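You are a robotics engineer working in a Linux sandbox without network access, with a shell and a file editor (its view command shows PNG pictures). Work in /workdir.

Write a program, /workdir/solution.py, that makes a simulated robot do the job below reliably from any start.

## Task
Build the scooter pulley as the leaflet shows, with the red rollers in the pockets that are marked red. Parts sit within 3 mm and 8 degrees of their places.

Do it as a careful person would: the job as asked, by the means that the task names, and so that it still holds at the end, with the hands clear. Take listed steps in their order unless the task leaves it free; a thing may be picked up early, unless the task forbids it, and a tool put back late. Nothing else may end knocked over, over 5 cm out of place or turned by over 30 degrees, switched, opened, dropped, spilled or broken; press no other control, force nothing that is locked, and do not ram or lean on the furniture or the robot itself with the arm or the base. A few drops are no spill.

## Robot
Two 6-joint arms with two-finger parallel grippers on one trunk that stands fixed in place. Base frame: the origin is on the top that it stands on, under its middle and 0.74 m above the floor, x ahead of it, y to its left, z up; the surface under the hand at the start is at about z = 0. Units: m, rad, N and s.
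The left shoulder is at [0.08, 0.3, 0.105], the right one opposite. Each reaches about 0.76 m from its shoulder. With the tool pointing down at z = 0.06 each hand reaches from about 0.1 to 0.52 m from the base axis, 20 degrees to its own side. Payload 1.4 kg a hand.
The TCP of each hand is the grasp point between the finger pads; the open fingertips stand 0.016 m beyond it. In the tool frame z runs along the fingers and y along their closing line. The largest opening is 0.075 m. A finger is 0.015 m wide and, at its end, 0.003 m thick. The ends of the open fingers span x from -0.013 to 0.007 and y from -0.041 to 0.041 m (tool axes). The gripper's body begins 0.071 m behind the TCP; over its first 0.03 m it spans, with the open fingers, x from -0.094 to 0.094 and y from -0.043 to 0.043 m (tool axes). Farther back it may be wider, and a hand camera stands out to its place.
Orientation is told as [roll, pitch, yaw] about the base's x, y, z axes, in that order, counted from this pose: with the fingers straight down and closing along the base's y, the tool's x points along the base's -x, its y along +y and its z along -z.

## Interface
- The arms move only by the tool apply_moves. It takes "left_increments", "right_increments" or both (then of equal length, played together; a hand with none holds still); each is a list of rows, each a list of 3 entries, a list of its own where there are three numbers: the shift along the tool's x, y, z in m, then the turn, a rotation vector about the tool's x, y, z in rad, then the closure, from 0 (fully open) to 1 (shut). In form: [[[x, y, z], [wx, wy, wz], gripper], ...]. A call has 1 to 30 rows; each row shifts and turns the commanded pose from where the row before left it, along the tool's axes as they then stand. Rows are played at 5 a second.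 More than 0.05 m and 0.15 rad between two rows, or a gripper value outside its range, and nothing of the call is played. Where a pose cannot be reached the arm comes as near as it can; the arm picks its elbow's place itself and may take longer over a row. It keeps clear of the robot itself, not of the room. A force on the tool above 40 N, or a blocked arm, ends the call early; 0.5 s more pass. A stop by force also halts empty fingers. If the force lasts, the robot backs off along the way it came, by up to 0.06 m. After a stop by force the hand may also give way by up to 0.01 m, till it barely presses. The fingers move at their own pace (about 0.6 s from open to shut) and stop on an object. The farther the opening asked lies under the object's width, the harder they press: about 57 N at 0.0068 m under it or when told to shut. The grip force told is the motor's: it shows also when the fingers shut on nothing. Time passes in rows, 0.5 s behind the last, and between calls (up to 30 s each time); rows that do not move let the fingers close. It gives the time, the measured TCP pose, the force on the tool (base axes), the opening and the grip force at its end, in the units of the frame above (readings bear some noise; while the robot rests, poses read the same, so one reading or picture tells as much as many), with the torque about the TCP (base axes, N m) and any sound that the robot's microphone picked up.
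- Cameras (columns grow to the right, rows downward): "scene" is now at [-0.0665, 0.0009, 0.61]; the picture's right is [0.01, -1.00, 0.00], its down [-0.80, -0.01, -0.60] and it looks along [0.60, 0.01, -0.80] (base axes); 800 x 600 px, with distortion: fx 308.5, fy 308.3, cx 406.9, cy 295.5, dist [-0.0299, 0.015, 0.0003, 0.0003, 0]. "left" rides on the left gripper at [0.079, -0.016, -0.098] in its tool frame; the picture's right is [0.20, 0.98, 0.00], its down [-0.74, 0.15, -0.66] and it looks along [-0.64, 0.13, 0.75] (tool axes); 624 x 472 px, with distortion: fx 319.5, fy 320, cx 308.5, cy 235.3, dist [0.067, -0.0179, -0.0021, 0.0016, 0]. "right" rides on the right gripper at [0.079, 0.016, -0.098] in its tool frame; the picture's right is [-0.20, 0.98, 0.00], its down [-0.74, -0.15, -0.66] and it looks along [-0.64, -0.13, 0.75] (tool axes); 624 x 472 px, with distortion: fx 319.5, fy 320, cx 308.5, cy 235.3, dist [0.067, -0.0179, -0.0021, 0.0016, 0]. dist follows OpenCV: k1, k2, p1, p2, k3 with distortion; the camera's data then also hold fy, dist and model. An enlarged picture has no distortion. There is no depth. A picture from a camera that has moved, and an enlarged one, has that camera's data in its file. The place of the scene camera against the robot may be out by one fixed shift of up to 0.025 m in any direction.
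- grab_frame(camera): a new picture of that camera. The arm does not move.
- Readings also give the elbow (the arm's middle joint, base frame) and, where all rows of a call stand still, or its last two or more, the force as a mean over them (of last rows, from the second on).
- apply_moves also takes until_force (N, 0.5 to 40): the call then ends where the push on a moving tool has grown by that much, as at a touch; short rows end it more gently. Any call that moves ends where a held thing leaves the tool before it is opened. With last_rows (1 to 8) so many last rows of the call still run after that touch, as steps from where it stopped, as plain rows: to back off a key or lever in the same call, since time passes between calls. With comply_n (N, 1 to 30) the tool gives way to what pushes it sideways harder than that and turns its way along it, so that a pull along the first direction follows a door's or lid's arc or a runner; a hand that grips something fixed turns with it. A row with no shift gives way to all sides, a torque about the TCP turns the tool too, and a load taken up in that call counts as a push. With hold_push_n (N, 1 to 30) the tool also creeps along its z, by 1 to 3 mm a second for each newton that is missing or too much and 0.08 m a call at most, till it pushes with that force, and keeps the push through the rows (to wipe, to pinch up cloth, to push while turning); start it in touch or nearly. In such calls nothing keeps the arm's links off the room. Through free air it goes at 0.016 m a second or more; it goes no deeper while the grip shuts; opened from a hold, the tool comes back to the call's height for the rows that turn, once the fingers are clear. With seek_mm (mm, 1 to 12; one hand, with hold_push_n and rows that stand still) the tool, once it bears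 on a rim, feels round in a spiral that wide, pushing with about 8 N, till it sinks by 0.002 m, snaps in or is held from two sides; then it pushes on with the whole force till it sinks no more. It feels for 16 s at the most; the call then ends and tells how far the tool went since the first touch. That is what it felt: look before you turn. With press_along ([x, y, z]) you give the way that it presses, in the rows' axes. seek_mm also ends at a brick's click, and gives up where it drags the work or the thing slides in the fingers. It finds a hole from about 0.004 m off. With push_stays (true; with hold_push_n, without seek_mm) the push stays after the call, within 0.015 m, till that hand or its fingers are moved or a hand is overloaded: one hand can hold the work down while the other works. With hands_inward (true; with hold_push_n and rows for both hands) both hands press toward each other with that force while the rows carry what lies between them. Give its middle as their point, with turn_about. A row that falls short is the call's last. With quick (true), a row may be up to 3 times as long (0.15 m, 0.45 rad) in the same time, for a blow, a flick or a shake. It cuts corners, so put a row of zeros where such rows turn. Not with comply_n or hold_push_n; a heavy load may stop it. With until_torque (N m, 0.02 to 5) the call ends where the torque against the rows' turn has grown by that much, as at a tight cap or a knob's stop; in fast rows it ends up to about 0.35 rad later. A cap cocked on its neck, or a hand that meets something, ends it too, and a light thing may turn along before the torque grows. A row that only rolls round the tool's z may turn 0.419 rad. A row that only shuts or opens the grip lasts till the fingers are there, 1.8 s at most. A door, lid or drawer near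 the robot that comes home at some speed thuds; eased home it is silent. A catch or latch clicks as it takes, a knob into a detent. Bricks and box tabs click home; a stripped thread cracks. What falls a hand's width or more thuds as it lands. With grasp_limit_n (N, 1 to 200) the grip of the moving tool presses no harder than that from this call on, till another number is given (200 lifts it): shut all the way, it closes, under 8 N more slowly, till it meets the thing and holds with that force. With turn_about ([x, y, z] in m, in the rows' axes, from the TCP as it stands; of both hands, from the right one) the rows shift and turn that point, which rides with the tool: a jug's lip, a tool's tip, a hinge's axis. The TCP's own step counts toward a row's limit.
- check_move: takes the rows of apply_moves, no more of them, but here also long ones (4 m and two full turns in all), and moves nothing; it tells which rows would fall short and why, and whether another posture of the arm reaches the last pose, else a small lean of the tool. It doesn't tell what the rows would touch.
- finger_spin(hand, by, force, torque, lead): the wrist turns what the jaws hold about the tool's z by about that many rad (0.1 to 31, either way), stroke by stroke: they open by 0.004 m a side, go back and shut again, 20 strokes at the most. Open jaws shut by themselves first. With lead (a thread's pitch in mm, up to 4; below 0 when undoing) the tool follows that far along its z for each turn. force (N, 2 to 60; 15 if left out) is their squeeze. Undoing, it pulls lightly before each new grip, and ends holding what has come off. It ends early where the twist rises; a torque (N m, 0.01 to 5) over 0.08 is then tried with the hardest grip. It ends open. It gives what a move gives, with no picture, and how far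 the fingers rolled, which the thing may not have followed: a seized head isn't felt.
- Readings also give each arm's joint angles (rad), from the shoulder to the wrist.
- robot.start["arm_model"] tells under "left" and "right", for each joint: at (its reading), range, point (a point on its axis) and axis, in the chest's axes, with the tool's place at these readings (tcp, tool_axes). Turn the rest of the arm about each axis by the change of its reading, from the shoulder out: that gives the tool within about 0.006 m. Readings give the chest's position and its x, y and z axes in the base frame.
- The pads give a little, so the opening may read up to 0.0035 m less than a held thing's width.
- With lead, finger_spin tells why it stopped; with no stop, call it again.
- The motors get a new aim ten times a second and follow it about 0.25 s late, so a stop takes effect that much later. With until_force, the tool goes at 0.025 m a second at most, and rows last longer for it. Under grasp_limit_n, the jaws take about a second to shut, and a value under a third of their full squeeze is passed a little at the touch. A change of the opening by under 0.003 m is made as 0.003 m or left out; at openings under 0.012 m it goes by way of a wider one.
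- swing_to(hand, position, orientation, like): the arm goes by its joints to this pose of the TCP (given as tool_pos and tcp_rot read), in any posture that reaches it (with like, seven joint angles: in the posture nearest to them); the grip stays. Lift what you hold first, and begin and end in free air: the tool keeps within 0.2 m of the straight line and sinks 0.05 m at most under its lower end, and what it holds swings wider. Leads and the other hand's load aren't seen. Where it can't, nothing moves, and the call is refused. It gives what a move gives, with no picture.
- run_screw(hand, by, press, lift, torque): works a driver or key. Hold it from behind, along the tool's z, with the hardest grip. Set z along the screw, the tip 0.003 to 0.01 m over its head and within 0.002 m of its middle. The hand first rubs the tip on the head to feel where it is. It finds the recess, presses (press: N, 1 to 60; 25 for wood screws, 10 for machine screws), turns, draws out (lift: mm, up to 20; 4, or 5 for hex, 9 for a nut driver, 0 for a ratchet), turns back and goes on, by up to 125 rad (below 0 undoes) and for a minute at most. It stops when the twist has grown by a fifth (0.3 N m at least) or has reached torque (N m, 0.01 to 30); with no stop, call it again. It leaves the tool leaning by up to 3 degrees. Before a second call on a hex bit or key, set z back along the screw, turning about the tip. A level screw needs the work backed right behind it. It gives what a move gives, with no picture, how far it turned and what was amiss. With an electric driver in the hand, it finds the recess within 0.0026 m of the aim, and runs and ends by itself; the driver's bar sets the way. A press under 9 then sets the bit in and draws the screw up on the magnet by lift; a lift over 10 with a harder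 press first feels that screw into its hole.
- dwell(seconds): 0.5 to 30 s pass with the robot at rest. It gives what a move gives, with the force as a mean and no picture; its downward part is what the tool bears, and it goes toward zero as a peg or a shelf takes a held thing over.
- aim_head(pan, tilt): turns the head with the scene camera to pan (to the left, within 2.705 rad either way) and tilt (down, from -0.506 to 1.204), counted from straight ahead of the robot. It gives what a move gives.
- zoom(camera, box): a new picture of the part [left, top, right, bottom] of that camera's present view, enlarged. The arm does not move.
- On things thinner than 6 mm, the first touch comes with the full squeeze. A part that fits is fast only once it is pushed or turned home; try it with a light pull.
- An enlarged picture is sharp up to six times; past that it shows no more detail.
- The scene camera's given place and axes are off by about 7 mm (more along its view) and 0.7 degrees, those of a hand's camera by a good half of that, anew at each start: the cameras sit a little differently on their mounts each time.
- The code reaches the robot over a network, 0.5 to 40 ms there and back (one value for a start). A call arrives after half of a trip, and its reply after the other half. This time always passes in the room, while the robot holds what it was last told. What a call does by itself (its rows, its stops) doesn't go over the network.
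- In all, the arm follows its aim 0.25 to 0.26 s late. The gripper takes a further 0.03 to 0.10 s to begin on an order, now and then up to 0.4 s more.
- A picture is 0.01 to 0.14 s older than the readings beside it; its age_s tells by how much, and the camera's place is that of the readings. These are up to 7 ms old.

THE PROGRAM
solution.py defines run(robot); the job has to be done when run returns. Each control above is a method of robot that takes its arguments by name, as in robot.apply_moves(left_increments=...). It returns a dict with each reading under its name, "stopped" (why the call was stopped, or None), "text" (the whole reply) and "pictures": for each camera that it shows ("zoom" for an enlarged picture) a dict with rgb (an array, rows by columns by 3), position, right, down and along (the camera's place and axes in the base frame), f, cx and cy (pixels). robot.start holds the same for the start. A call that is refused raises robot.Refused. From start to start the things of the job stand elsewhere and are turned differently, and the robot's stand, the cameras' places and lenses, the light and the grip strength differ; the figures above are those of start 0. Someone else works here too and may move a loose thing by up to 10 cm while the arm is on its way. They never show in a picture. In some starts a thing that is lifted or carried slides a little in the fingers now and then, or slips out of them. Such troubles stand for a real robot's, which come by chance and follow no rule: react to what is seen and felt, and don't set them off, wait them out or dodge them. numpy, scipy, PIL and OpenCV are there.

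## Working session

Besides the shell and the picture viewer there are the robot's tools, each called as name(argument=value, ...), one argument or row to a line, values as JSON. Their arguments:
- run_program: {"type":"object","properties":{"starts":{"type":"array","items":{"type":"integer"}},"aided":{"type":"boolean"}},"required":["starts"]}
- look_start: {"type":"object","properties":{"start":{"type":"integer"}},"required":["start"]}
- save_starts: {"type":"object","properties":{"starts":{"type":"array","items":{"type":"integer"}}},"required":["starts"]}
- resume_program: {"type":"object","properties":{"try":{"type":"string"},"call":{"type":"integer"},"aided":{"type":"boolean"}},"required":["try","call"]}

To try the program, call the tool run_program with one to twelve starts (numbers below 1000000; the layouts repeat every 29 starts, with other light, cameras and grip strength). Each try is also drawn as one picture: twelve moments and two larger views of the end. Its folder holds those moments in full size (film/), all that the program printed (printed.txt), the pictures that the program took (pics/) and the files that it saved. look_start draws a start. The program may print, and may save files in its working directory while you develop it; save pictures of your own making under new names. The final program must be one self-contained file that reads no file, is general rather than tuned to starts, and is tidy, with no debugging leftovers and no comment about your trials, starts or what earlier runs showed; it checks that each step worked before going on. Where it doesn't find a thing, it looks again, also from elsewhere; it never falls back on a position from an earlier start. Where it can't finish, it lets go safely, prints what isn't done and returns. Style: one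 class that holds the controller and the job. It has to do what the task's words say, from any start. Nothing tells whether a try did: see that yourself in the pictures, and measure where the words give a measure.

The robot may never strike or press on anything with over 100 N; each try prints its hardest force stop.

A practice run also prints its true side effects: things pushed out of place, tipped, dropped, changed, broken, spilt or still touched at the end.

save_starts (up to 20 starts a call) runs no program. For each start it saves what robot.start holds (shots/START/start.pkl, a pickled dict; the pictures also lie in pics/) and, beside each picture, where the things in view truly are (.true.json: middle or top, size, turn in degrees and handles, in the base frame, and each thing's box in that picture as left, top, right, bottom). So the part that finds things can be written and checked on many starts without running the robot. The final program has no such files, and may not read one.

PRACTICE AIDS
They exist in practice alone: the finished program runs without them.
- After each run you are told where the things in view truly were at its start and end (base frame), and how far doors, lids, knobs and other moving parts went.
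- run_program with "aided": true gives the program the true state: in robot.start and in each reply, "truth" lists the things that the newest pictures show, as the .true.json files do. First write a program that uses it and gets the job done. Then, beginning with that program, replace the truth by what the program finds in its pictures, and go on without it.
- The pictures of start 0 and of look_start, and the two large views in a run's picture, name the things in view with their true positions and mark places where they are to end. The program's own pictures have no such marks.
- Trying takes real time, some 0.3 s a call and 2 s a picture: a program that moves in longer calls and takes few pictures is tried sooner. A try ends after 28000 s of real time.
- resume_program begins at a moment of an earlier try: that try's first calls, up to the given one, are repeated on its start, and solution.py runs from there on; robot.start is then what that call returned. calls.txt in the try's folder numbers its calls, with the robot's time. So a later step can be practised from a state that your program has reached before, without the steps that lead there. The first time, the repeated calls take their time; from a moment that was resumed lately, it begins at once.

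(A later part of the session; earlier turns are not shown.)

View /tmp/m.png

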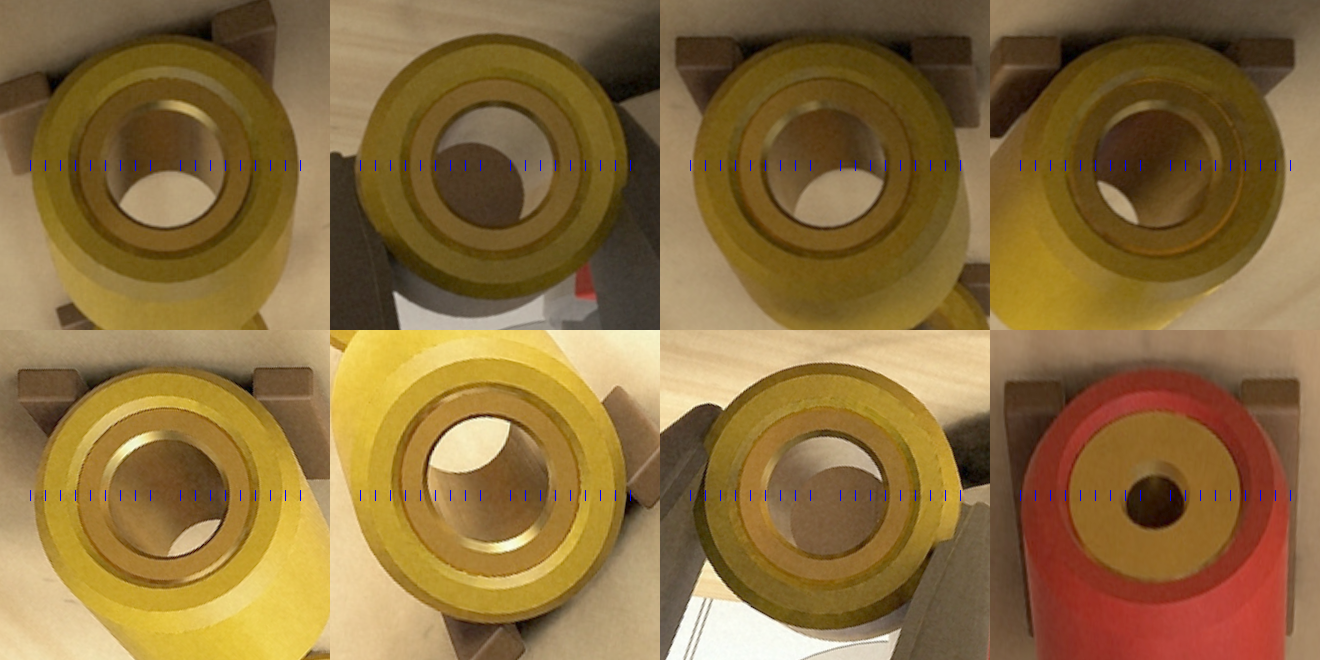

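View /tmp/a.png

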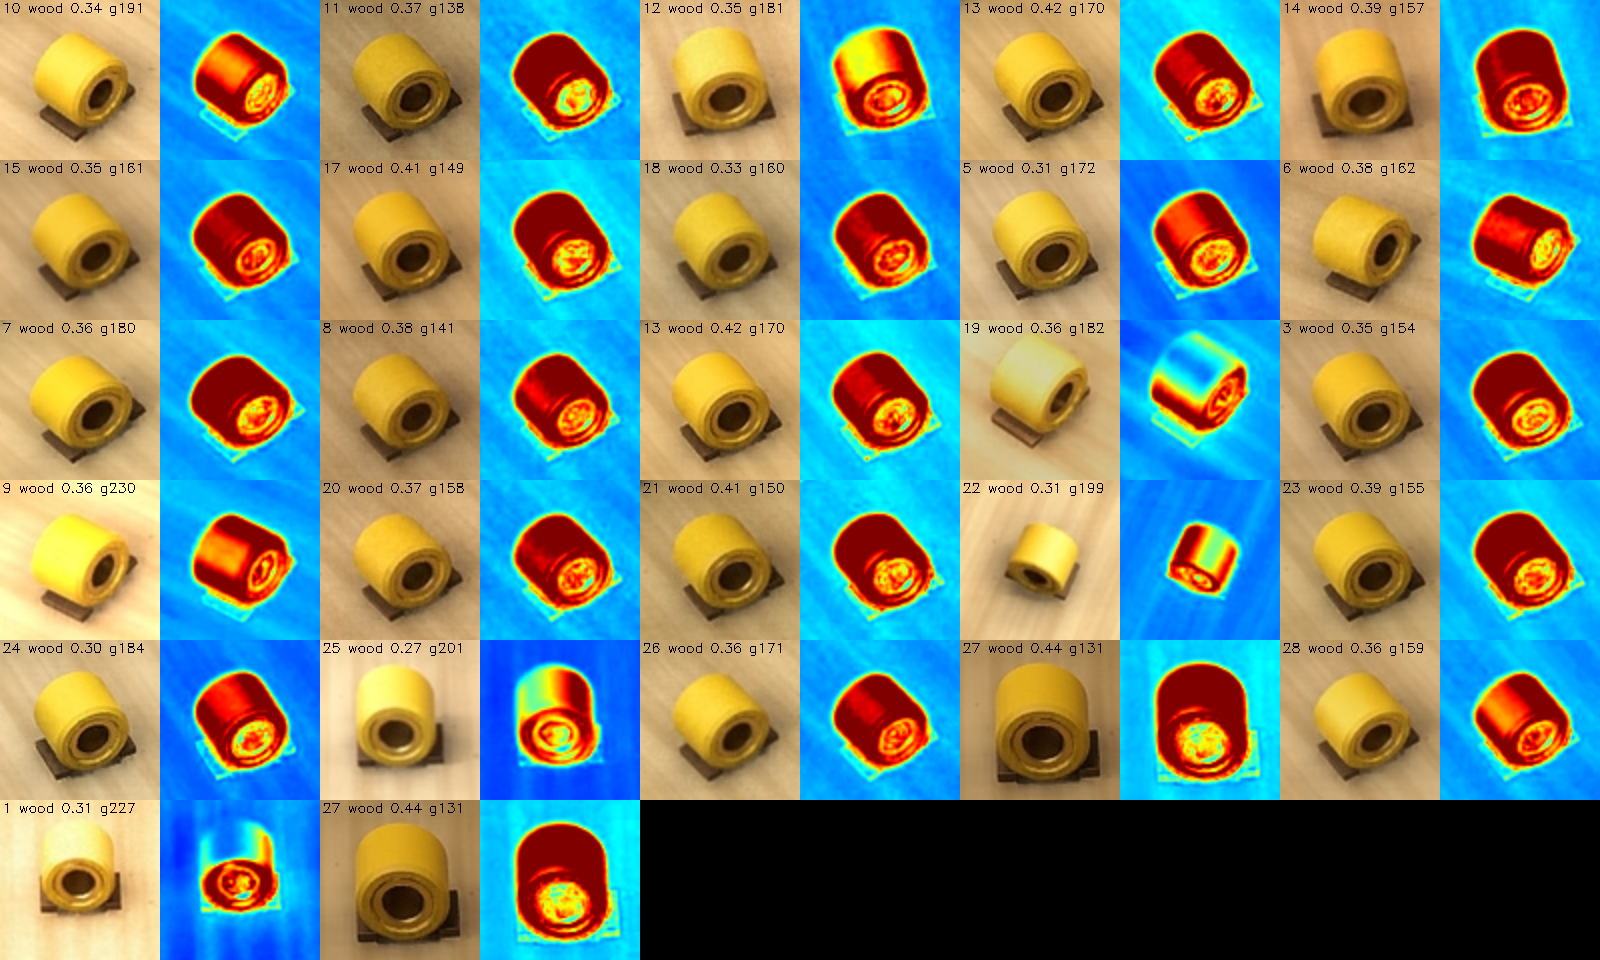

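```bash
cd /workdir; ls; ls src dev bak; wc -l src/*.py
```

```text
__pycache__
bak
dev
pics
runs
shots
solution.py
src
start0
bak:
src_013
src_017
src_018
src_019
src_020
src_023

dev:
a10.py
a11.py
a12.py
a4.pkl
a4.py
a4b.py
a4c.py
a5.py
a7.py
a8.py
a9.py
base.py
base2.py
e1.py
e10.py
e2.py
e3.py
e4.py
e5.py
e6.py
e7.py
e8.py
e9.py
e_drop.py
e_far.py
ed.py
fit2.py
fit_parts.py
fit_sheave.py
fit_sheave2.py
head.py
lib.py
lint.py
mk.sh
mont.py
replay.py
sheave_par.pkl
sheave_views.pkl
sim.py
stat.py
t1.py
t_env.py
t_far.py
t_resurvey.py
t_survey.py
t_trace.py
tap.py
tr.sh
yaws.py
zooms.py

src:
00_header.py
10_geometry.py
15_arm.py
20_shapes.py
25_parts.py
30_vision.py
40_finding.py
50_room.py
55_grasps.py
60_class.py
70_job.py
    22 src/00_header.py
    80 src/10_geometry.py
    91 src/15_arm.py
    66 src/20_shapes.py
   107 src/25_parts.py
   209 src/30_vision.py
   248 src/40_finding.py
   205 src/50_room.py
   186 src/55_grasps.py
   574 src/60_class.py
   368 src/70_job.py
  2156 total
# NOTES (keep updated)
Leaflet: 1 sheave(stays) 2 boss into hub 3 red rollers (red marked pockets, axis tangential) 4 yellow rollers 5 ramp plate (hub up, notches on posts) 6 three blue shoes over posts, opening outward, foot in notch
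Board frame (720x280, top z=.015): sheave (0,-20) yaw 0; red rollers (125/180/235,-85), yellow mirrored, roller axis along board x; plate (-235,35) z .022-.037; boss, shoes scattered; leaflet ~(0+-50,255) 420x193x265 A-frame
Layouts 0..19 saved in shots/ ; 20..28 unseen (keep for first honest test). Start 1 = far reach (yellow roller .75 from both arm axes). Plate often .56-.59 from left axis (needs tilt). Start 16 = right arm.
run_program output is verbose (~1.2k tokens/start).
Dev layout: src/NN_*.py are pieces concatenated into solution.py; dev/lib.py (draw, shape_fit), dev/base.py (Dev class for experiments), dev/mont.py (montage)
Arm (canonical a1..a6): axis at (.06,+-.3), shoulder +.02, z=.105; upper (0,0,.264); fore (.245,0,.06); W=j5+(0,0,-.074); TCP=W+(-.044,0,-.1663). q_read=[s*a1,a2,0,a3+pi/2,a4+pi/2,pi/2+-a5,+-a6]; a4<=-.035 limits vertical reach (r<=.505 at z=.03, .435 at z=.12)
A row out of reach ENDS the call (key 'left hand out of reach, ...' in reply, stopped=None) and rebases the command. Stiction ~+-2mm (up to 9mm z at far reach). joint readings/tcp_rot rounded to 0.1deg; apply_moves gives no pictures.
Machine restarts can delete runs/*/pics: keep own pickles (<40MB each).
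```

```bash
cd /workdir; cat src/00_header.py src/10_geometry.py src/15_arm.py src/20_shapes.py src/25_parts.py
```

```text
"""Builds the scooter pulley: boss, red rollers, yellow rollers, ramp plate, guide shoes.

The scene camera maps the board. A hand camera then fits edge models of the parts, of the sheave
and of the fingers to its pictures: that calibrates the arm, guides each grasp and each insertion,
and checks the result.
"""
from types import SimpleNamespace as Record

import cv2
import numpy as np
from scipy.ndimage import gaussian_filter1d
from scipy.optimize import least_squares
from scipy.sparse.csgraph import dijkstra
from scipy.spatial import KDTree
from scipy.spatial.transform import Rotation

PIXEL_MIDDLE = 0.5
EDGE_NOISE = 2.0
BOARD_TOP = 0.015
UP = np.array([0.0, 0.0, 1.0])


# ---------------------------------------------------------------- poses

def rot(v):
    """Rotation matrix of a rotation vector."""
    return cv2.Rodrigues(np.asarray(v, float))[0]


def rotvec(R):
    return Rotation.from_matrix(R).as_rotvec()


def rx(a):
    return rot([a, 0, 0])


def ry(a):
    return rot([0, a, 0])


def rz(a):
    return rot([0, 0, a])


def pose(R=None, p=(0, 0, 0)):
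    T = np.eye(4)
    if R is not None:
        T[:3, :3] = R
    T[:3, 3] = p
    return T


def inv(T):
    return pose(T[:3, :3].T, -T[:3, :3].T @ T[:3, 3])


def apply(T, points):
    return np.asarray(points, float) @ T[:3, :3].T + T[:3, 3]


def nudge(T, d):
    """T shifted by d[:3] and turned by d[3:], both in its own axes."""
    return T @ pose(rot(d[3:]), d[:3])


def between(A, B):
    """The nudge that takes A to B."""
    D = inv(A) @ B
    return np.r_[D[:3, 3], rotvec(D[:3, :3])]


def turn_between(A, B):
    return np.arccos(np.clip(((A[..., :3, :3] * B[..., :3, :3]).sum((-1, -2)) - 1) / 2, -1, 1))


def shifted(T, d):
    """T shifted by d in the outer frame."""
    return pose(None, d) @ T


def yaw_of(T):
    return np.arctan2(T[1, 0], T[0, 0])


def wrap(angle, period=2 * np.pi):
    return (angle + period / 2) % period - period / 2


def unit(v):
    return v / np.maximum(np.linalg.norm(v, axis=-1, keepdims=True), 1e-12)


def levelled(T, z):
    return pose(rz(yaw_of(T)), [T[0, 3], T[1, 3], z])


def ball_round(middle, radius):
    """Points on a ball."""
    return middle + radius * unit(np.indices((3, 3, 3)).reshape(3, -1).T - 1.0)


# ---------------------------------------------------------------- the arm's geometry
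# Six angles, zero with the upper arm upright, the forearm level and the tool pointing down:
# turn about z, three pitches about y, a lean about x and the roll about z.

SIDE = {"left": 1, "right": -1}
AXES = (2, 1, 1, 1, 0, 2)
LINKS = np.array([[0.06, 0.3, 0.105], [0.02, 0, 0], [0, 0, 0.264], [0.245, 0, 0.06], [0, 0, -0.074], [0, 0, 0]])
TOOL = pose(np.diag([-1.0, 1.0, -1.0]), [-0.044, 0, -0.1663])
LOWEST = np.array([-2.5, -1.535, -1.535, -3.106, -1.535, -2.059])
HIGHEST = np.array([2.5, 2.059, 1.483, -0.035, 1.535, 2.059])


def axis_turns(axis, angles):
    i, j = (axis + 1) % 3, (axis + 2) % 3
    T = np.zeros(np.shape(angles) + (4, 4))
    T[..., axis, axis] = T[..., 3, 3] = 1
    T[..., i, i] = T[..., j, j] = np.cos(angles)
    T[..., j, i] = np.sin(angles)
    T[..., i, j] = -T[..., j, i]
    return T


def link_frames(hand, angles):
    """The frames of the six links and of the tool, in the base frame."""
    frames, T = [], np.eye(4)
    for k, axis in enumerate(AXES):
        step = axis_turns(axis, np.asarray(angles)[..., k])
        step[..., :3, 3] = LINKS[k] * [1, SIDE[hand], 1]
        T = T @ step
        frames.append(T)
    return frames + [T @ TOOL]


def forward(hand, angles):
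    return link_frames(hand, angles)[-1]


def inverse(hand, T):
    """The angles for tool poses, and how far (rad) they stay inside the limits; below zero: out of reach."""
    W = np.asarray(T) @ inv(TOOL)
    w = W[..., :3, 3] - LINKS[0] * [1, SIDE[hand], 1]
    turn = np.arctan2(w[..., 1], w[..., 0])
    M = axis_turns(2, -turn)[..., :3, :3] @ W[..., :3, :3]
    pitch = np.arctan2(M[..., 0, 2], M[..., 2, 2])
    lean = -np.arcsin(np.clip(M[..., 1, 2], -1, 1))
    roll = np.arctan2(M[..., 1, 0], M[..., 1, 1])
    out = np.hypot(w[..., 0], w[..., 1]) - LINKS[1, 0] - LINKS[4, 2] * np.sin(pitch)
    up = w[..., 2] - LINKS[4, 2] * np.cos(pitch)
    upper, fore = np.linalg.norm(LINKS[2:4], axis=1)
    cosine = (out ** 2 + up ** 2 - upper ** 2 - fore ** 2) / (2 * upper * fore)
    bend = np.arccos(np.clip(cosine, -1, 1))
    shoulder = np.arctan2(out, up) - np.arctan2(fore * np.sin(bend), upper + fore * np.cos(bend))
    elbow = bend - np.arctan2(LINKS[3, 0], LINKS[3, 2])
    angles = np.stack([turn, shoulder, elbow, pitch - shoulder - elbow, lean, roll], -1)
    room = np.minimum(angles - LOWEST, HIGHEST - angles).min(-1)
    return angles, np.minimum(room, 3 * (0.99 - cosine))


def bearing_of(hand, point):
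    return np.arctan2(point[1] - LINKS[0, 1] * SIDE[hand], point[0] - LINKS[0, 0])


def jacobian(hand, angles):
    """How each joint shifts the TCP and turns the tool, in the base's axes."""
    frames = link_frames(hand, angles)
    axes = np.array([T[:3, axis] for T, axis in zip(frames, AXES)])
    arms = frames[-1][:3, 3] - np.array([T[:3, 3] for T in frames[:6]])
    return np.c_[np.cross(axes, arms), axes].T


def told_angles(state, hand):
    q = np.delete(state[hand + "_joint angles"], 2) - np.array([0, 0, 1, 1, 1, 0]) * np.pi / 2
    return q * [-SIDE[hand], 1, 1, 1, SIDE[hand], SIDE[hand]]


def as_told(angles, hand):
    """Joint angles as the robot counts them."""
    q = angles * [-SIDE[hand], 1, 1, 1, SIDE[hand], SIDE[hand]] + np.array([0, 0, 1, 1, 1, 0]) * np.pi / 2
    return np.insert(q, 2, 0.0).tolist()


def told_pose(state, hand):
    R = Rotation.from_euler("xyz", state[hand + "_tcp_rot"]).as_matrix()
    return pose(R @ TOOL[:3, :3], state[hand + "_tool_pos"])


def upright(yaw):
    """The tool's axes when it points straight down."""
    return rz(yaw) @ TOOL[:3, :3]


# ---------------------------------------------------------------- shapes
# A shape has faces (triangles that hide things), lines (segments that show in a picture)
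# and barrels (rising profiles of radius and z, of which only the silhouette shows).

def shape(faces=(), lines=(), barrels=()):
    return Record(faces=np.reshape(faces, (-1, 3, 3)), lines=np.reshape(lines, (-1, 2, 3)),
                  barrels=list(barrels))


def joined(*shapes):
    return shape(np.concatenate([s.faces for s in shapes]), np.concatenate([s.lines for s in shapes]),
                 [b for s in shapes for b in s.barrels])


def moved(T, s):
    return shape(apply(T, s.faces), apply(T, s.lines), s.barrels)


def around(s, count):
    return joined(*[moved(pose(rz(2 * np.pi * k / count)), s) for k in range(count)])


def path(points, closed=False):
    points = np.asarray(points, float)
    lines = np.stack([points, np.roll(points, -1, 0)], 1)
    return shape(lines=lines if closed else lines[:-1])


def arc(radius, z, start=0.0, end=2 * np.pi, count=72):
    a = np.linspace(start, end, count + 1)
    return np.c_[radius * np.cos(a), radius * np.sin(a), np.full(len(a), z)]


def strip(a, b):
    """The surface between two rows of points."""
    a, b = np.asarray(a, float), np.asarray(b, float)
    return shape(np.r_[np.stack([a[:-1], a[1:], b[1:]], 1), np.stack([a[:-1], b[1:], b[:-1]], 1)])


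def fan(points):
    return shape([[points[0], a, b] for a, b in zip(points[1:-1], points[2:])])


def block(x, y, z, lined=True):
    low = np.array([[x[0], y[0], z[0]], [x[1], y[0], z[0]], [x[1], y[1], z[0]], [x[0], y[1], z[0]]])
    high = low + [0, 0, z[1] - z[0]]
    solid = joined(fan(low), fan(high), strip(np.r_[low, low[:1]], np.r_[high, high[:1]]))
    if not lined:
        return solid
    return joined(solid, path(low, True), path(high, True), shape(lines=np.stack([low, high], 1)))


def turned(profile, count=24):
    """The surface that a profile of (radius, z) sweeps about z."""
    rings = [arc(r, z, count=count) for r, z in profile]
    return joined(*[strip(a, b) for a, b in zip(rings, rings[1:])])


def circles(*rings):
    return joined(*[path(arc(r, z)) for r, z in rings])


def in_metres(s):
    return shape(s.faces / 1000, s.lines / 1000, [np.array(b) / 1000 for b in s.barrels])


# ---------------------------------------------------------------- the things of the job (sizes in mm)

def sheave_shape(marked=()):
    """Pockets lie at multiples of 60 degrees, posts at 30, 150 and 270 degrees."""
    half, top = 7.62, 22.09
    corner = np.array([46.9, half, top])
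    wedge = np.array([corner, [half * np.sqrt(3), half, top], rz(np.pi / 3) @ (corner * [1, -1, 1])])
    sector = joined(path(wedge), strip(wedge, wedge * [1, 1, 0.2]), fan(np.r_[wedge[1:2], arc(47.63, top, 0.16, 0.887, 4)]),
                    path([[28.95, -half, 10.48], [28.95, half, 10.48]]))
    post = moved(pose(rz(np.pi / 6)), block((38, 49.65), (-1.83, 1.83), (top, 43)))
    mark = path([[46.98, -6.87, 24.41], [52, -6.87, 24.41], [52, 6.87, 24.41], [46.98, 6.87, 24.41]], True)
    rim = []
    for k in range(6):
        start, end = 0.166 * (k in marked), np.pi / 3 - 0.166 * ((k + 1) % 6 in marked)
        piece = [path(arc(r, 23.74, start, end, 12)) for r in (47.63, 51.8)] + [mark] * (k in marked)
        rim.append(moved(pose(rz(k * np.pi / 3)), joined(*piece)))
    wall = turned([(51.8, 4), (51.8, 23.74), (47.63, 23.74), (47.63, top)])
    hub = joined(turned([(16.1, 4), (16.1, 26.3), (15.44, 27.16), (12.37, 27.16), (12.37, 4)], 16),
                 circles((15.44, 27.16), (12.37, 27.16)))
    return in_metres(joined(around(sector, 6), around(post, 3), wall, hub, *rim))


def roller_shape():
    profile = [(0, -7), (8.25, -7), (9, -6.25), (9, 6.25), (8.25, 7), (0, 7)]
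    core = circles(*[(radius, z) for radius in (2.1, 5.65) for z in (-7, 7)])
    return in_metres(joined(turned(profile, 16), core, shape(barrels=[profile])))


def boss_shape():
    top = [(12, 12.8), (11.05, 14), (8.03, 14), (7.45, 13.4)]
    profile = [(r, -z) for r, z in top[::-1]] + top
    return in_metres(joined(turned(profile + profile[:1], 16), circles(*profile), shape(barrels=[profile[3:5]])))


def plate_shape():
    radius, half, root = 45.73, 5.57, 33.4
    start = np.arcsin(half / radius)
    low = np.r_[[[radius * np.cos(start), -half, 0], [root, -half, 0], [root, half, 0]],
                arc(radius, 0, start, 2 * np.pi / 3 - start, 24)]
    high = low + [0, 0, 3]
    coarse = np.r_[0:3, 3:28:4]
    following = [rz(2 * np.pi / 3) @ high[1]]
    third = joined(path(low), path(high), strip(low[coarse], high[coarse]),
                   fan(np.r_[[[0, 0, 3]], high[1:3], following]), fan(np.r_[high[coarse[2:]], following]))
    hub = [(12.92, 3), (12.92, 14.2), (12.03, 14.9), (7.26, 14.9), (7.26, 0)]
    return in_metres(joined(around(third, 3), turned(hub, 16), circles(hub[0], hub[2], hub[3]), shape(barrels=[hub[:2]])))


def shoe_shape():
    """The opening faces +x, and the narrower foot is at the bottom."""
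    pieces = []
    for half, bottom, top in ((7.94, -2.5, 7.45), (5, -7.45, -2.5)):
        side = np.array([[-6.45, half, bottom], [6.45, half, bottom], [6.45, 2.5, bottom], [-3, 2.5, bottom]])
        low = np.r_[side, side[::-1] * [1, -1, 1]]
        high = low + [0, 0, top - bottom]
        pieces += [path(low, True), shape(lines=np.stack([low, high], 1))] + [path(high, True)] * (top > 0)
        pieces += [block(x, y, (bottom, top), lined=False) for x, y in
                   (((-6.45, -3), (-half, half)), ((-3, 6.45), (2.5, half)), ((-3, 6.45), (-half, -2.5)))]
    return in_metres(joined(*pieces))


def fingers_shape(gap):
    """Both fingers in the tool's frame, at a gap given in metres."""
    corners = np.array([[2, -0.2, 16], [-11.2, 0.05, 15.5], [-46.7, 1.55, -26], [2.2, 1.77, -33],
                        [2, 2.84, 16], [2.1, 7.57, -11.2], [2.2, 16.4, -33]]) + [0, 500 * gap, 0]
    pieces = []
    for side in (1, -1):
        tip, heel, back, root, outer_tip, knee, outer_root = corners * [1, side, 1]
        pieces += [path([root, tip, heel, back]), path([tip, outer_tip, knee, outer_root]), fan([root, tip, heel, back]),
                   fan([root, tip, outer_tip, knee, outer_root]), fan([back, heel, outer_tip, knee, outer_root])]
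    return in_metres(joined(*pieces, block((-95, 8), (-62, 62), (-110, -40), lined=False)))


BOARD_HALF = np.array([0.36, 0.14])
BOARD = path(BOARD_HALF[[0, 1, 1]] * [[-1, -1, 0], [1, -1, 0], [1, 1, 0], [-1, 1, 0]], True)
LEAFLET = in_metres(path([[-210, -96, 0], [210, -96, 0], [210, 52, 265], [-210, 52, 265]], True))


def spins(count, flips=1):
    return np.array([pose(rz(2 * np.pi * k / count) @ rx(np.pi * j)) for j in range(flips) for k in range(count)])


def rest(R, height, turns):
    """A way to lie on a level: the part's axes, the height of its origin and the yaws that look different."""
    return Record(R=R, height=height / 1000, yaws=np.radians(turns))


ROLLER_RESTS = [rest(rx(np.pi / 2), 9, range(0, 180, 15)), rest(np.eye(3), 7, [0])]
SHOE_RESTS = [rest(R, height, range(0, 360, 15)) for R, height in (
    (np.eye(3), 7.5), (ry(np.pi / 2), 6.5), (ry(-np.pi / 2), 6.5), (rx(np.pi / 2), 8), (rx(-np.pi / 2), 8), (rx(np.pi), 7.5))]

# alike: the turns that leave the part as it is; size: the radius of a ball round it;
# enough: the quality at which a fit is believed; spans: the lines along which fingers can hold it, with its width there.
X, Y, Z = np.eye(3)
BOSS = Record(name="boss", count=1, shape=boss_shape(), colour=None, alike=spins(24, 2), size=0.018, enough=0.5,
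              rests=[rest(np.eye(3), 14, [0]), rest(rx(np.pi / 2), 12, range(0, 180, 12))], spans=[(X, 24), (Z, 28)])
RED = Record(name="red roller", count=3, shape=roller_shape(), colour="red", alike=spins(36, 2), size=0.011, enough=0.3,
             rests=ROLLER_RESTS, spans=[(X, 18), (Z, 14)])
YELLOW = Record(**{**vars(RED), "name": "yellow roller", "colour": "yellow"})
PLATE = Record(name="ramp plate", count=1, shape=plate_shape(), colour=None, alike=spins(3), size=0.046, enough=0.45,
               rests=[rest(np.eye(3), height, range(0, 120, 6)) for height in (7, 0)],
               spans=[(line, 26) for line in arc(1, 0, 0, np.pi / 4, 3)] + [(Z, 3)])
SHOE = Record(name="guide shoe", count=3, shape=shoe_shape(), colour="blue", alike=spins(1), size=0.012, enough=0.3,
              rests=SHOE_RESTS, spans=[(X, 13), (Y, 16), (Z, 15)])
KINDS = (BOSS, RED, YELLOW, PLATE, SHOE)
```

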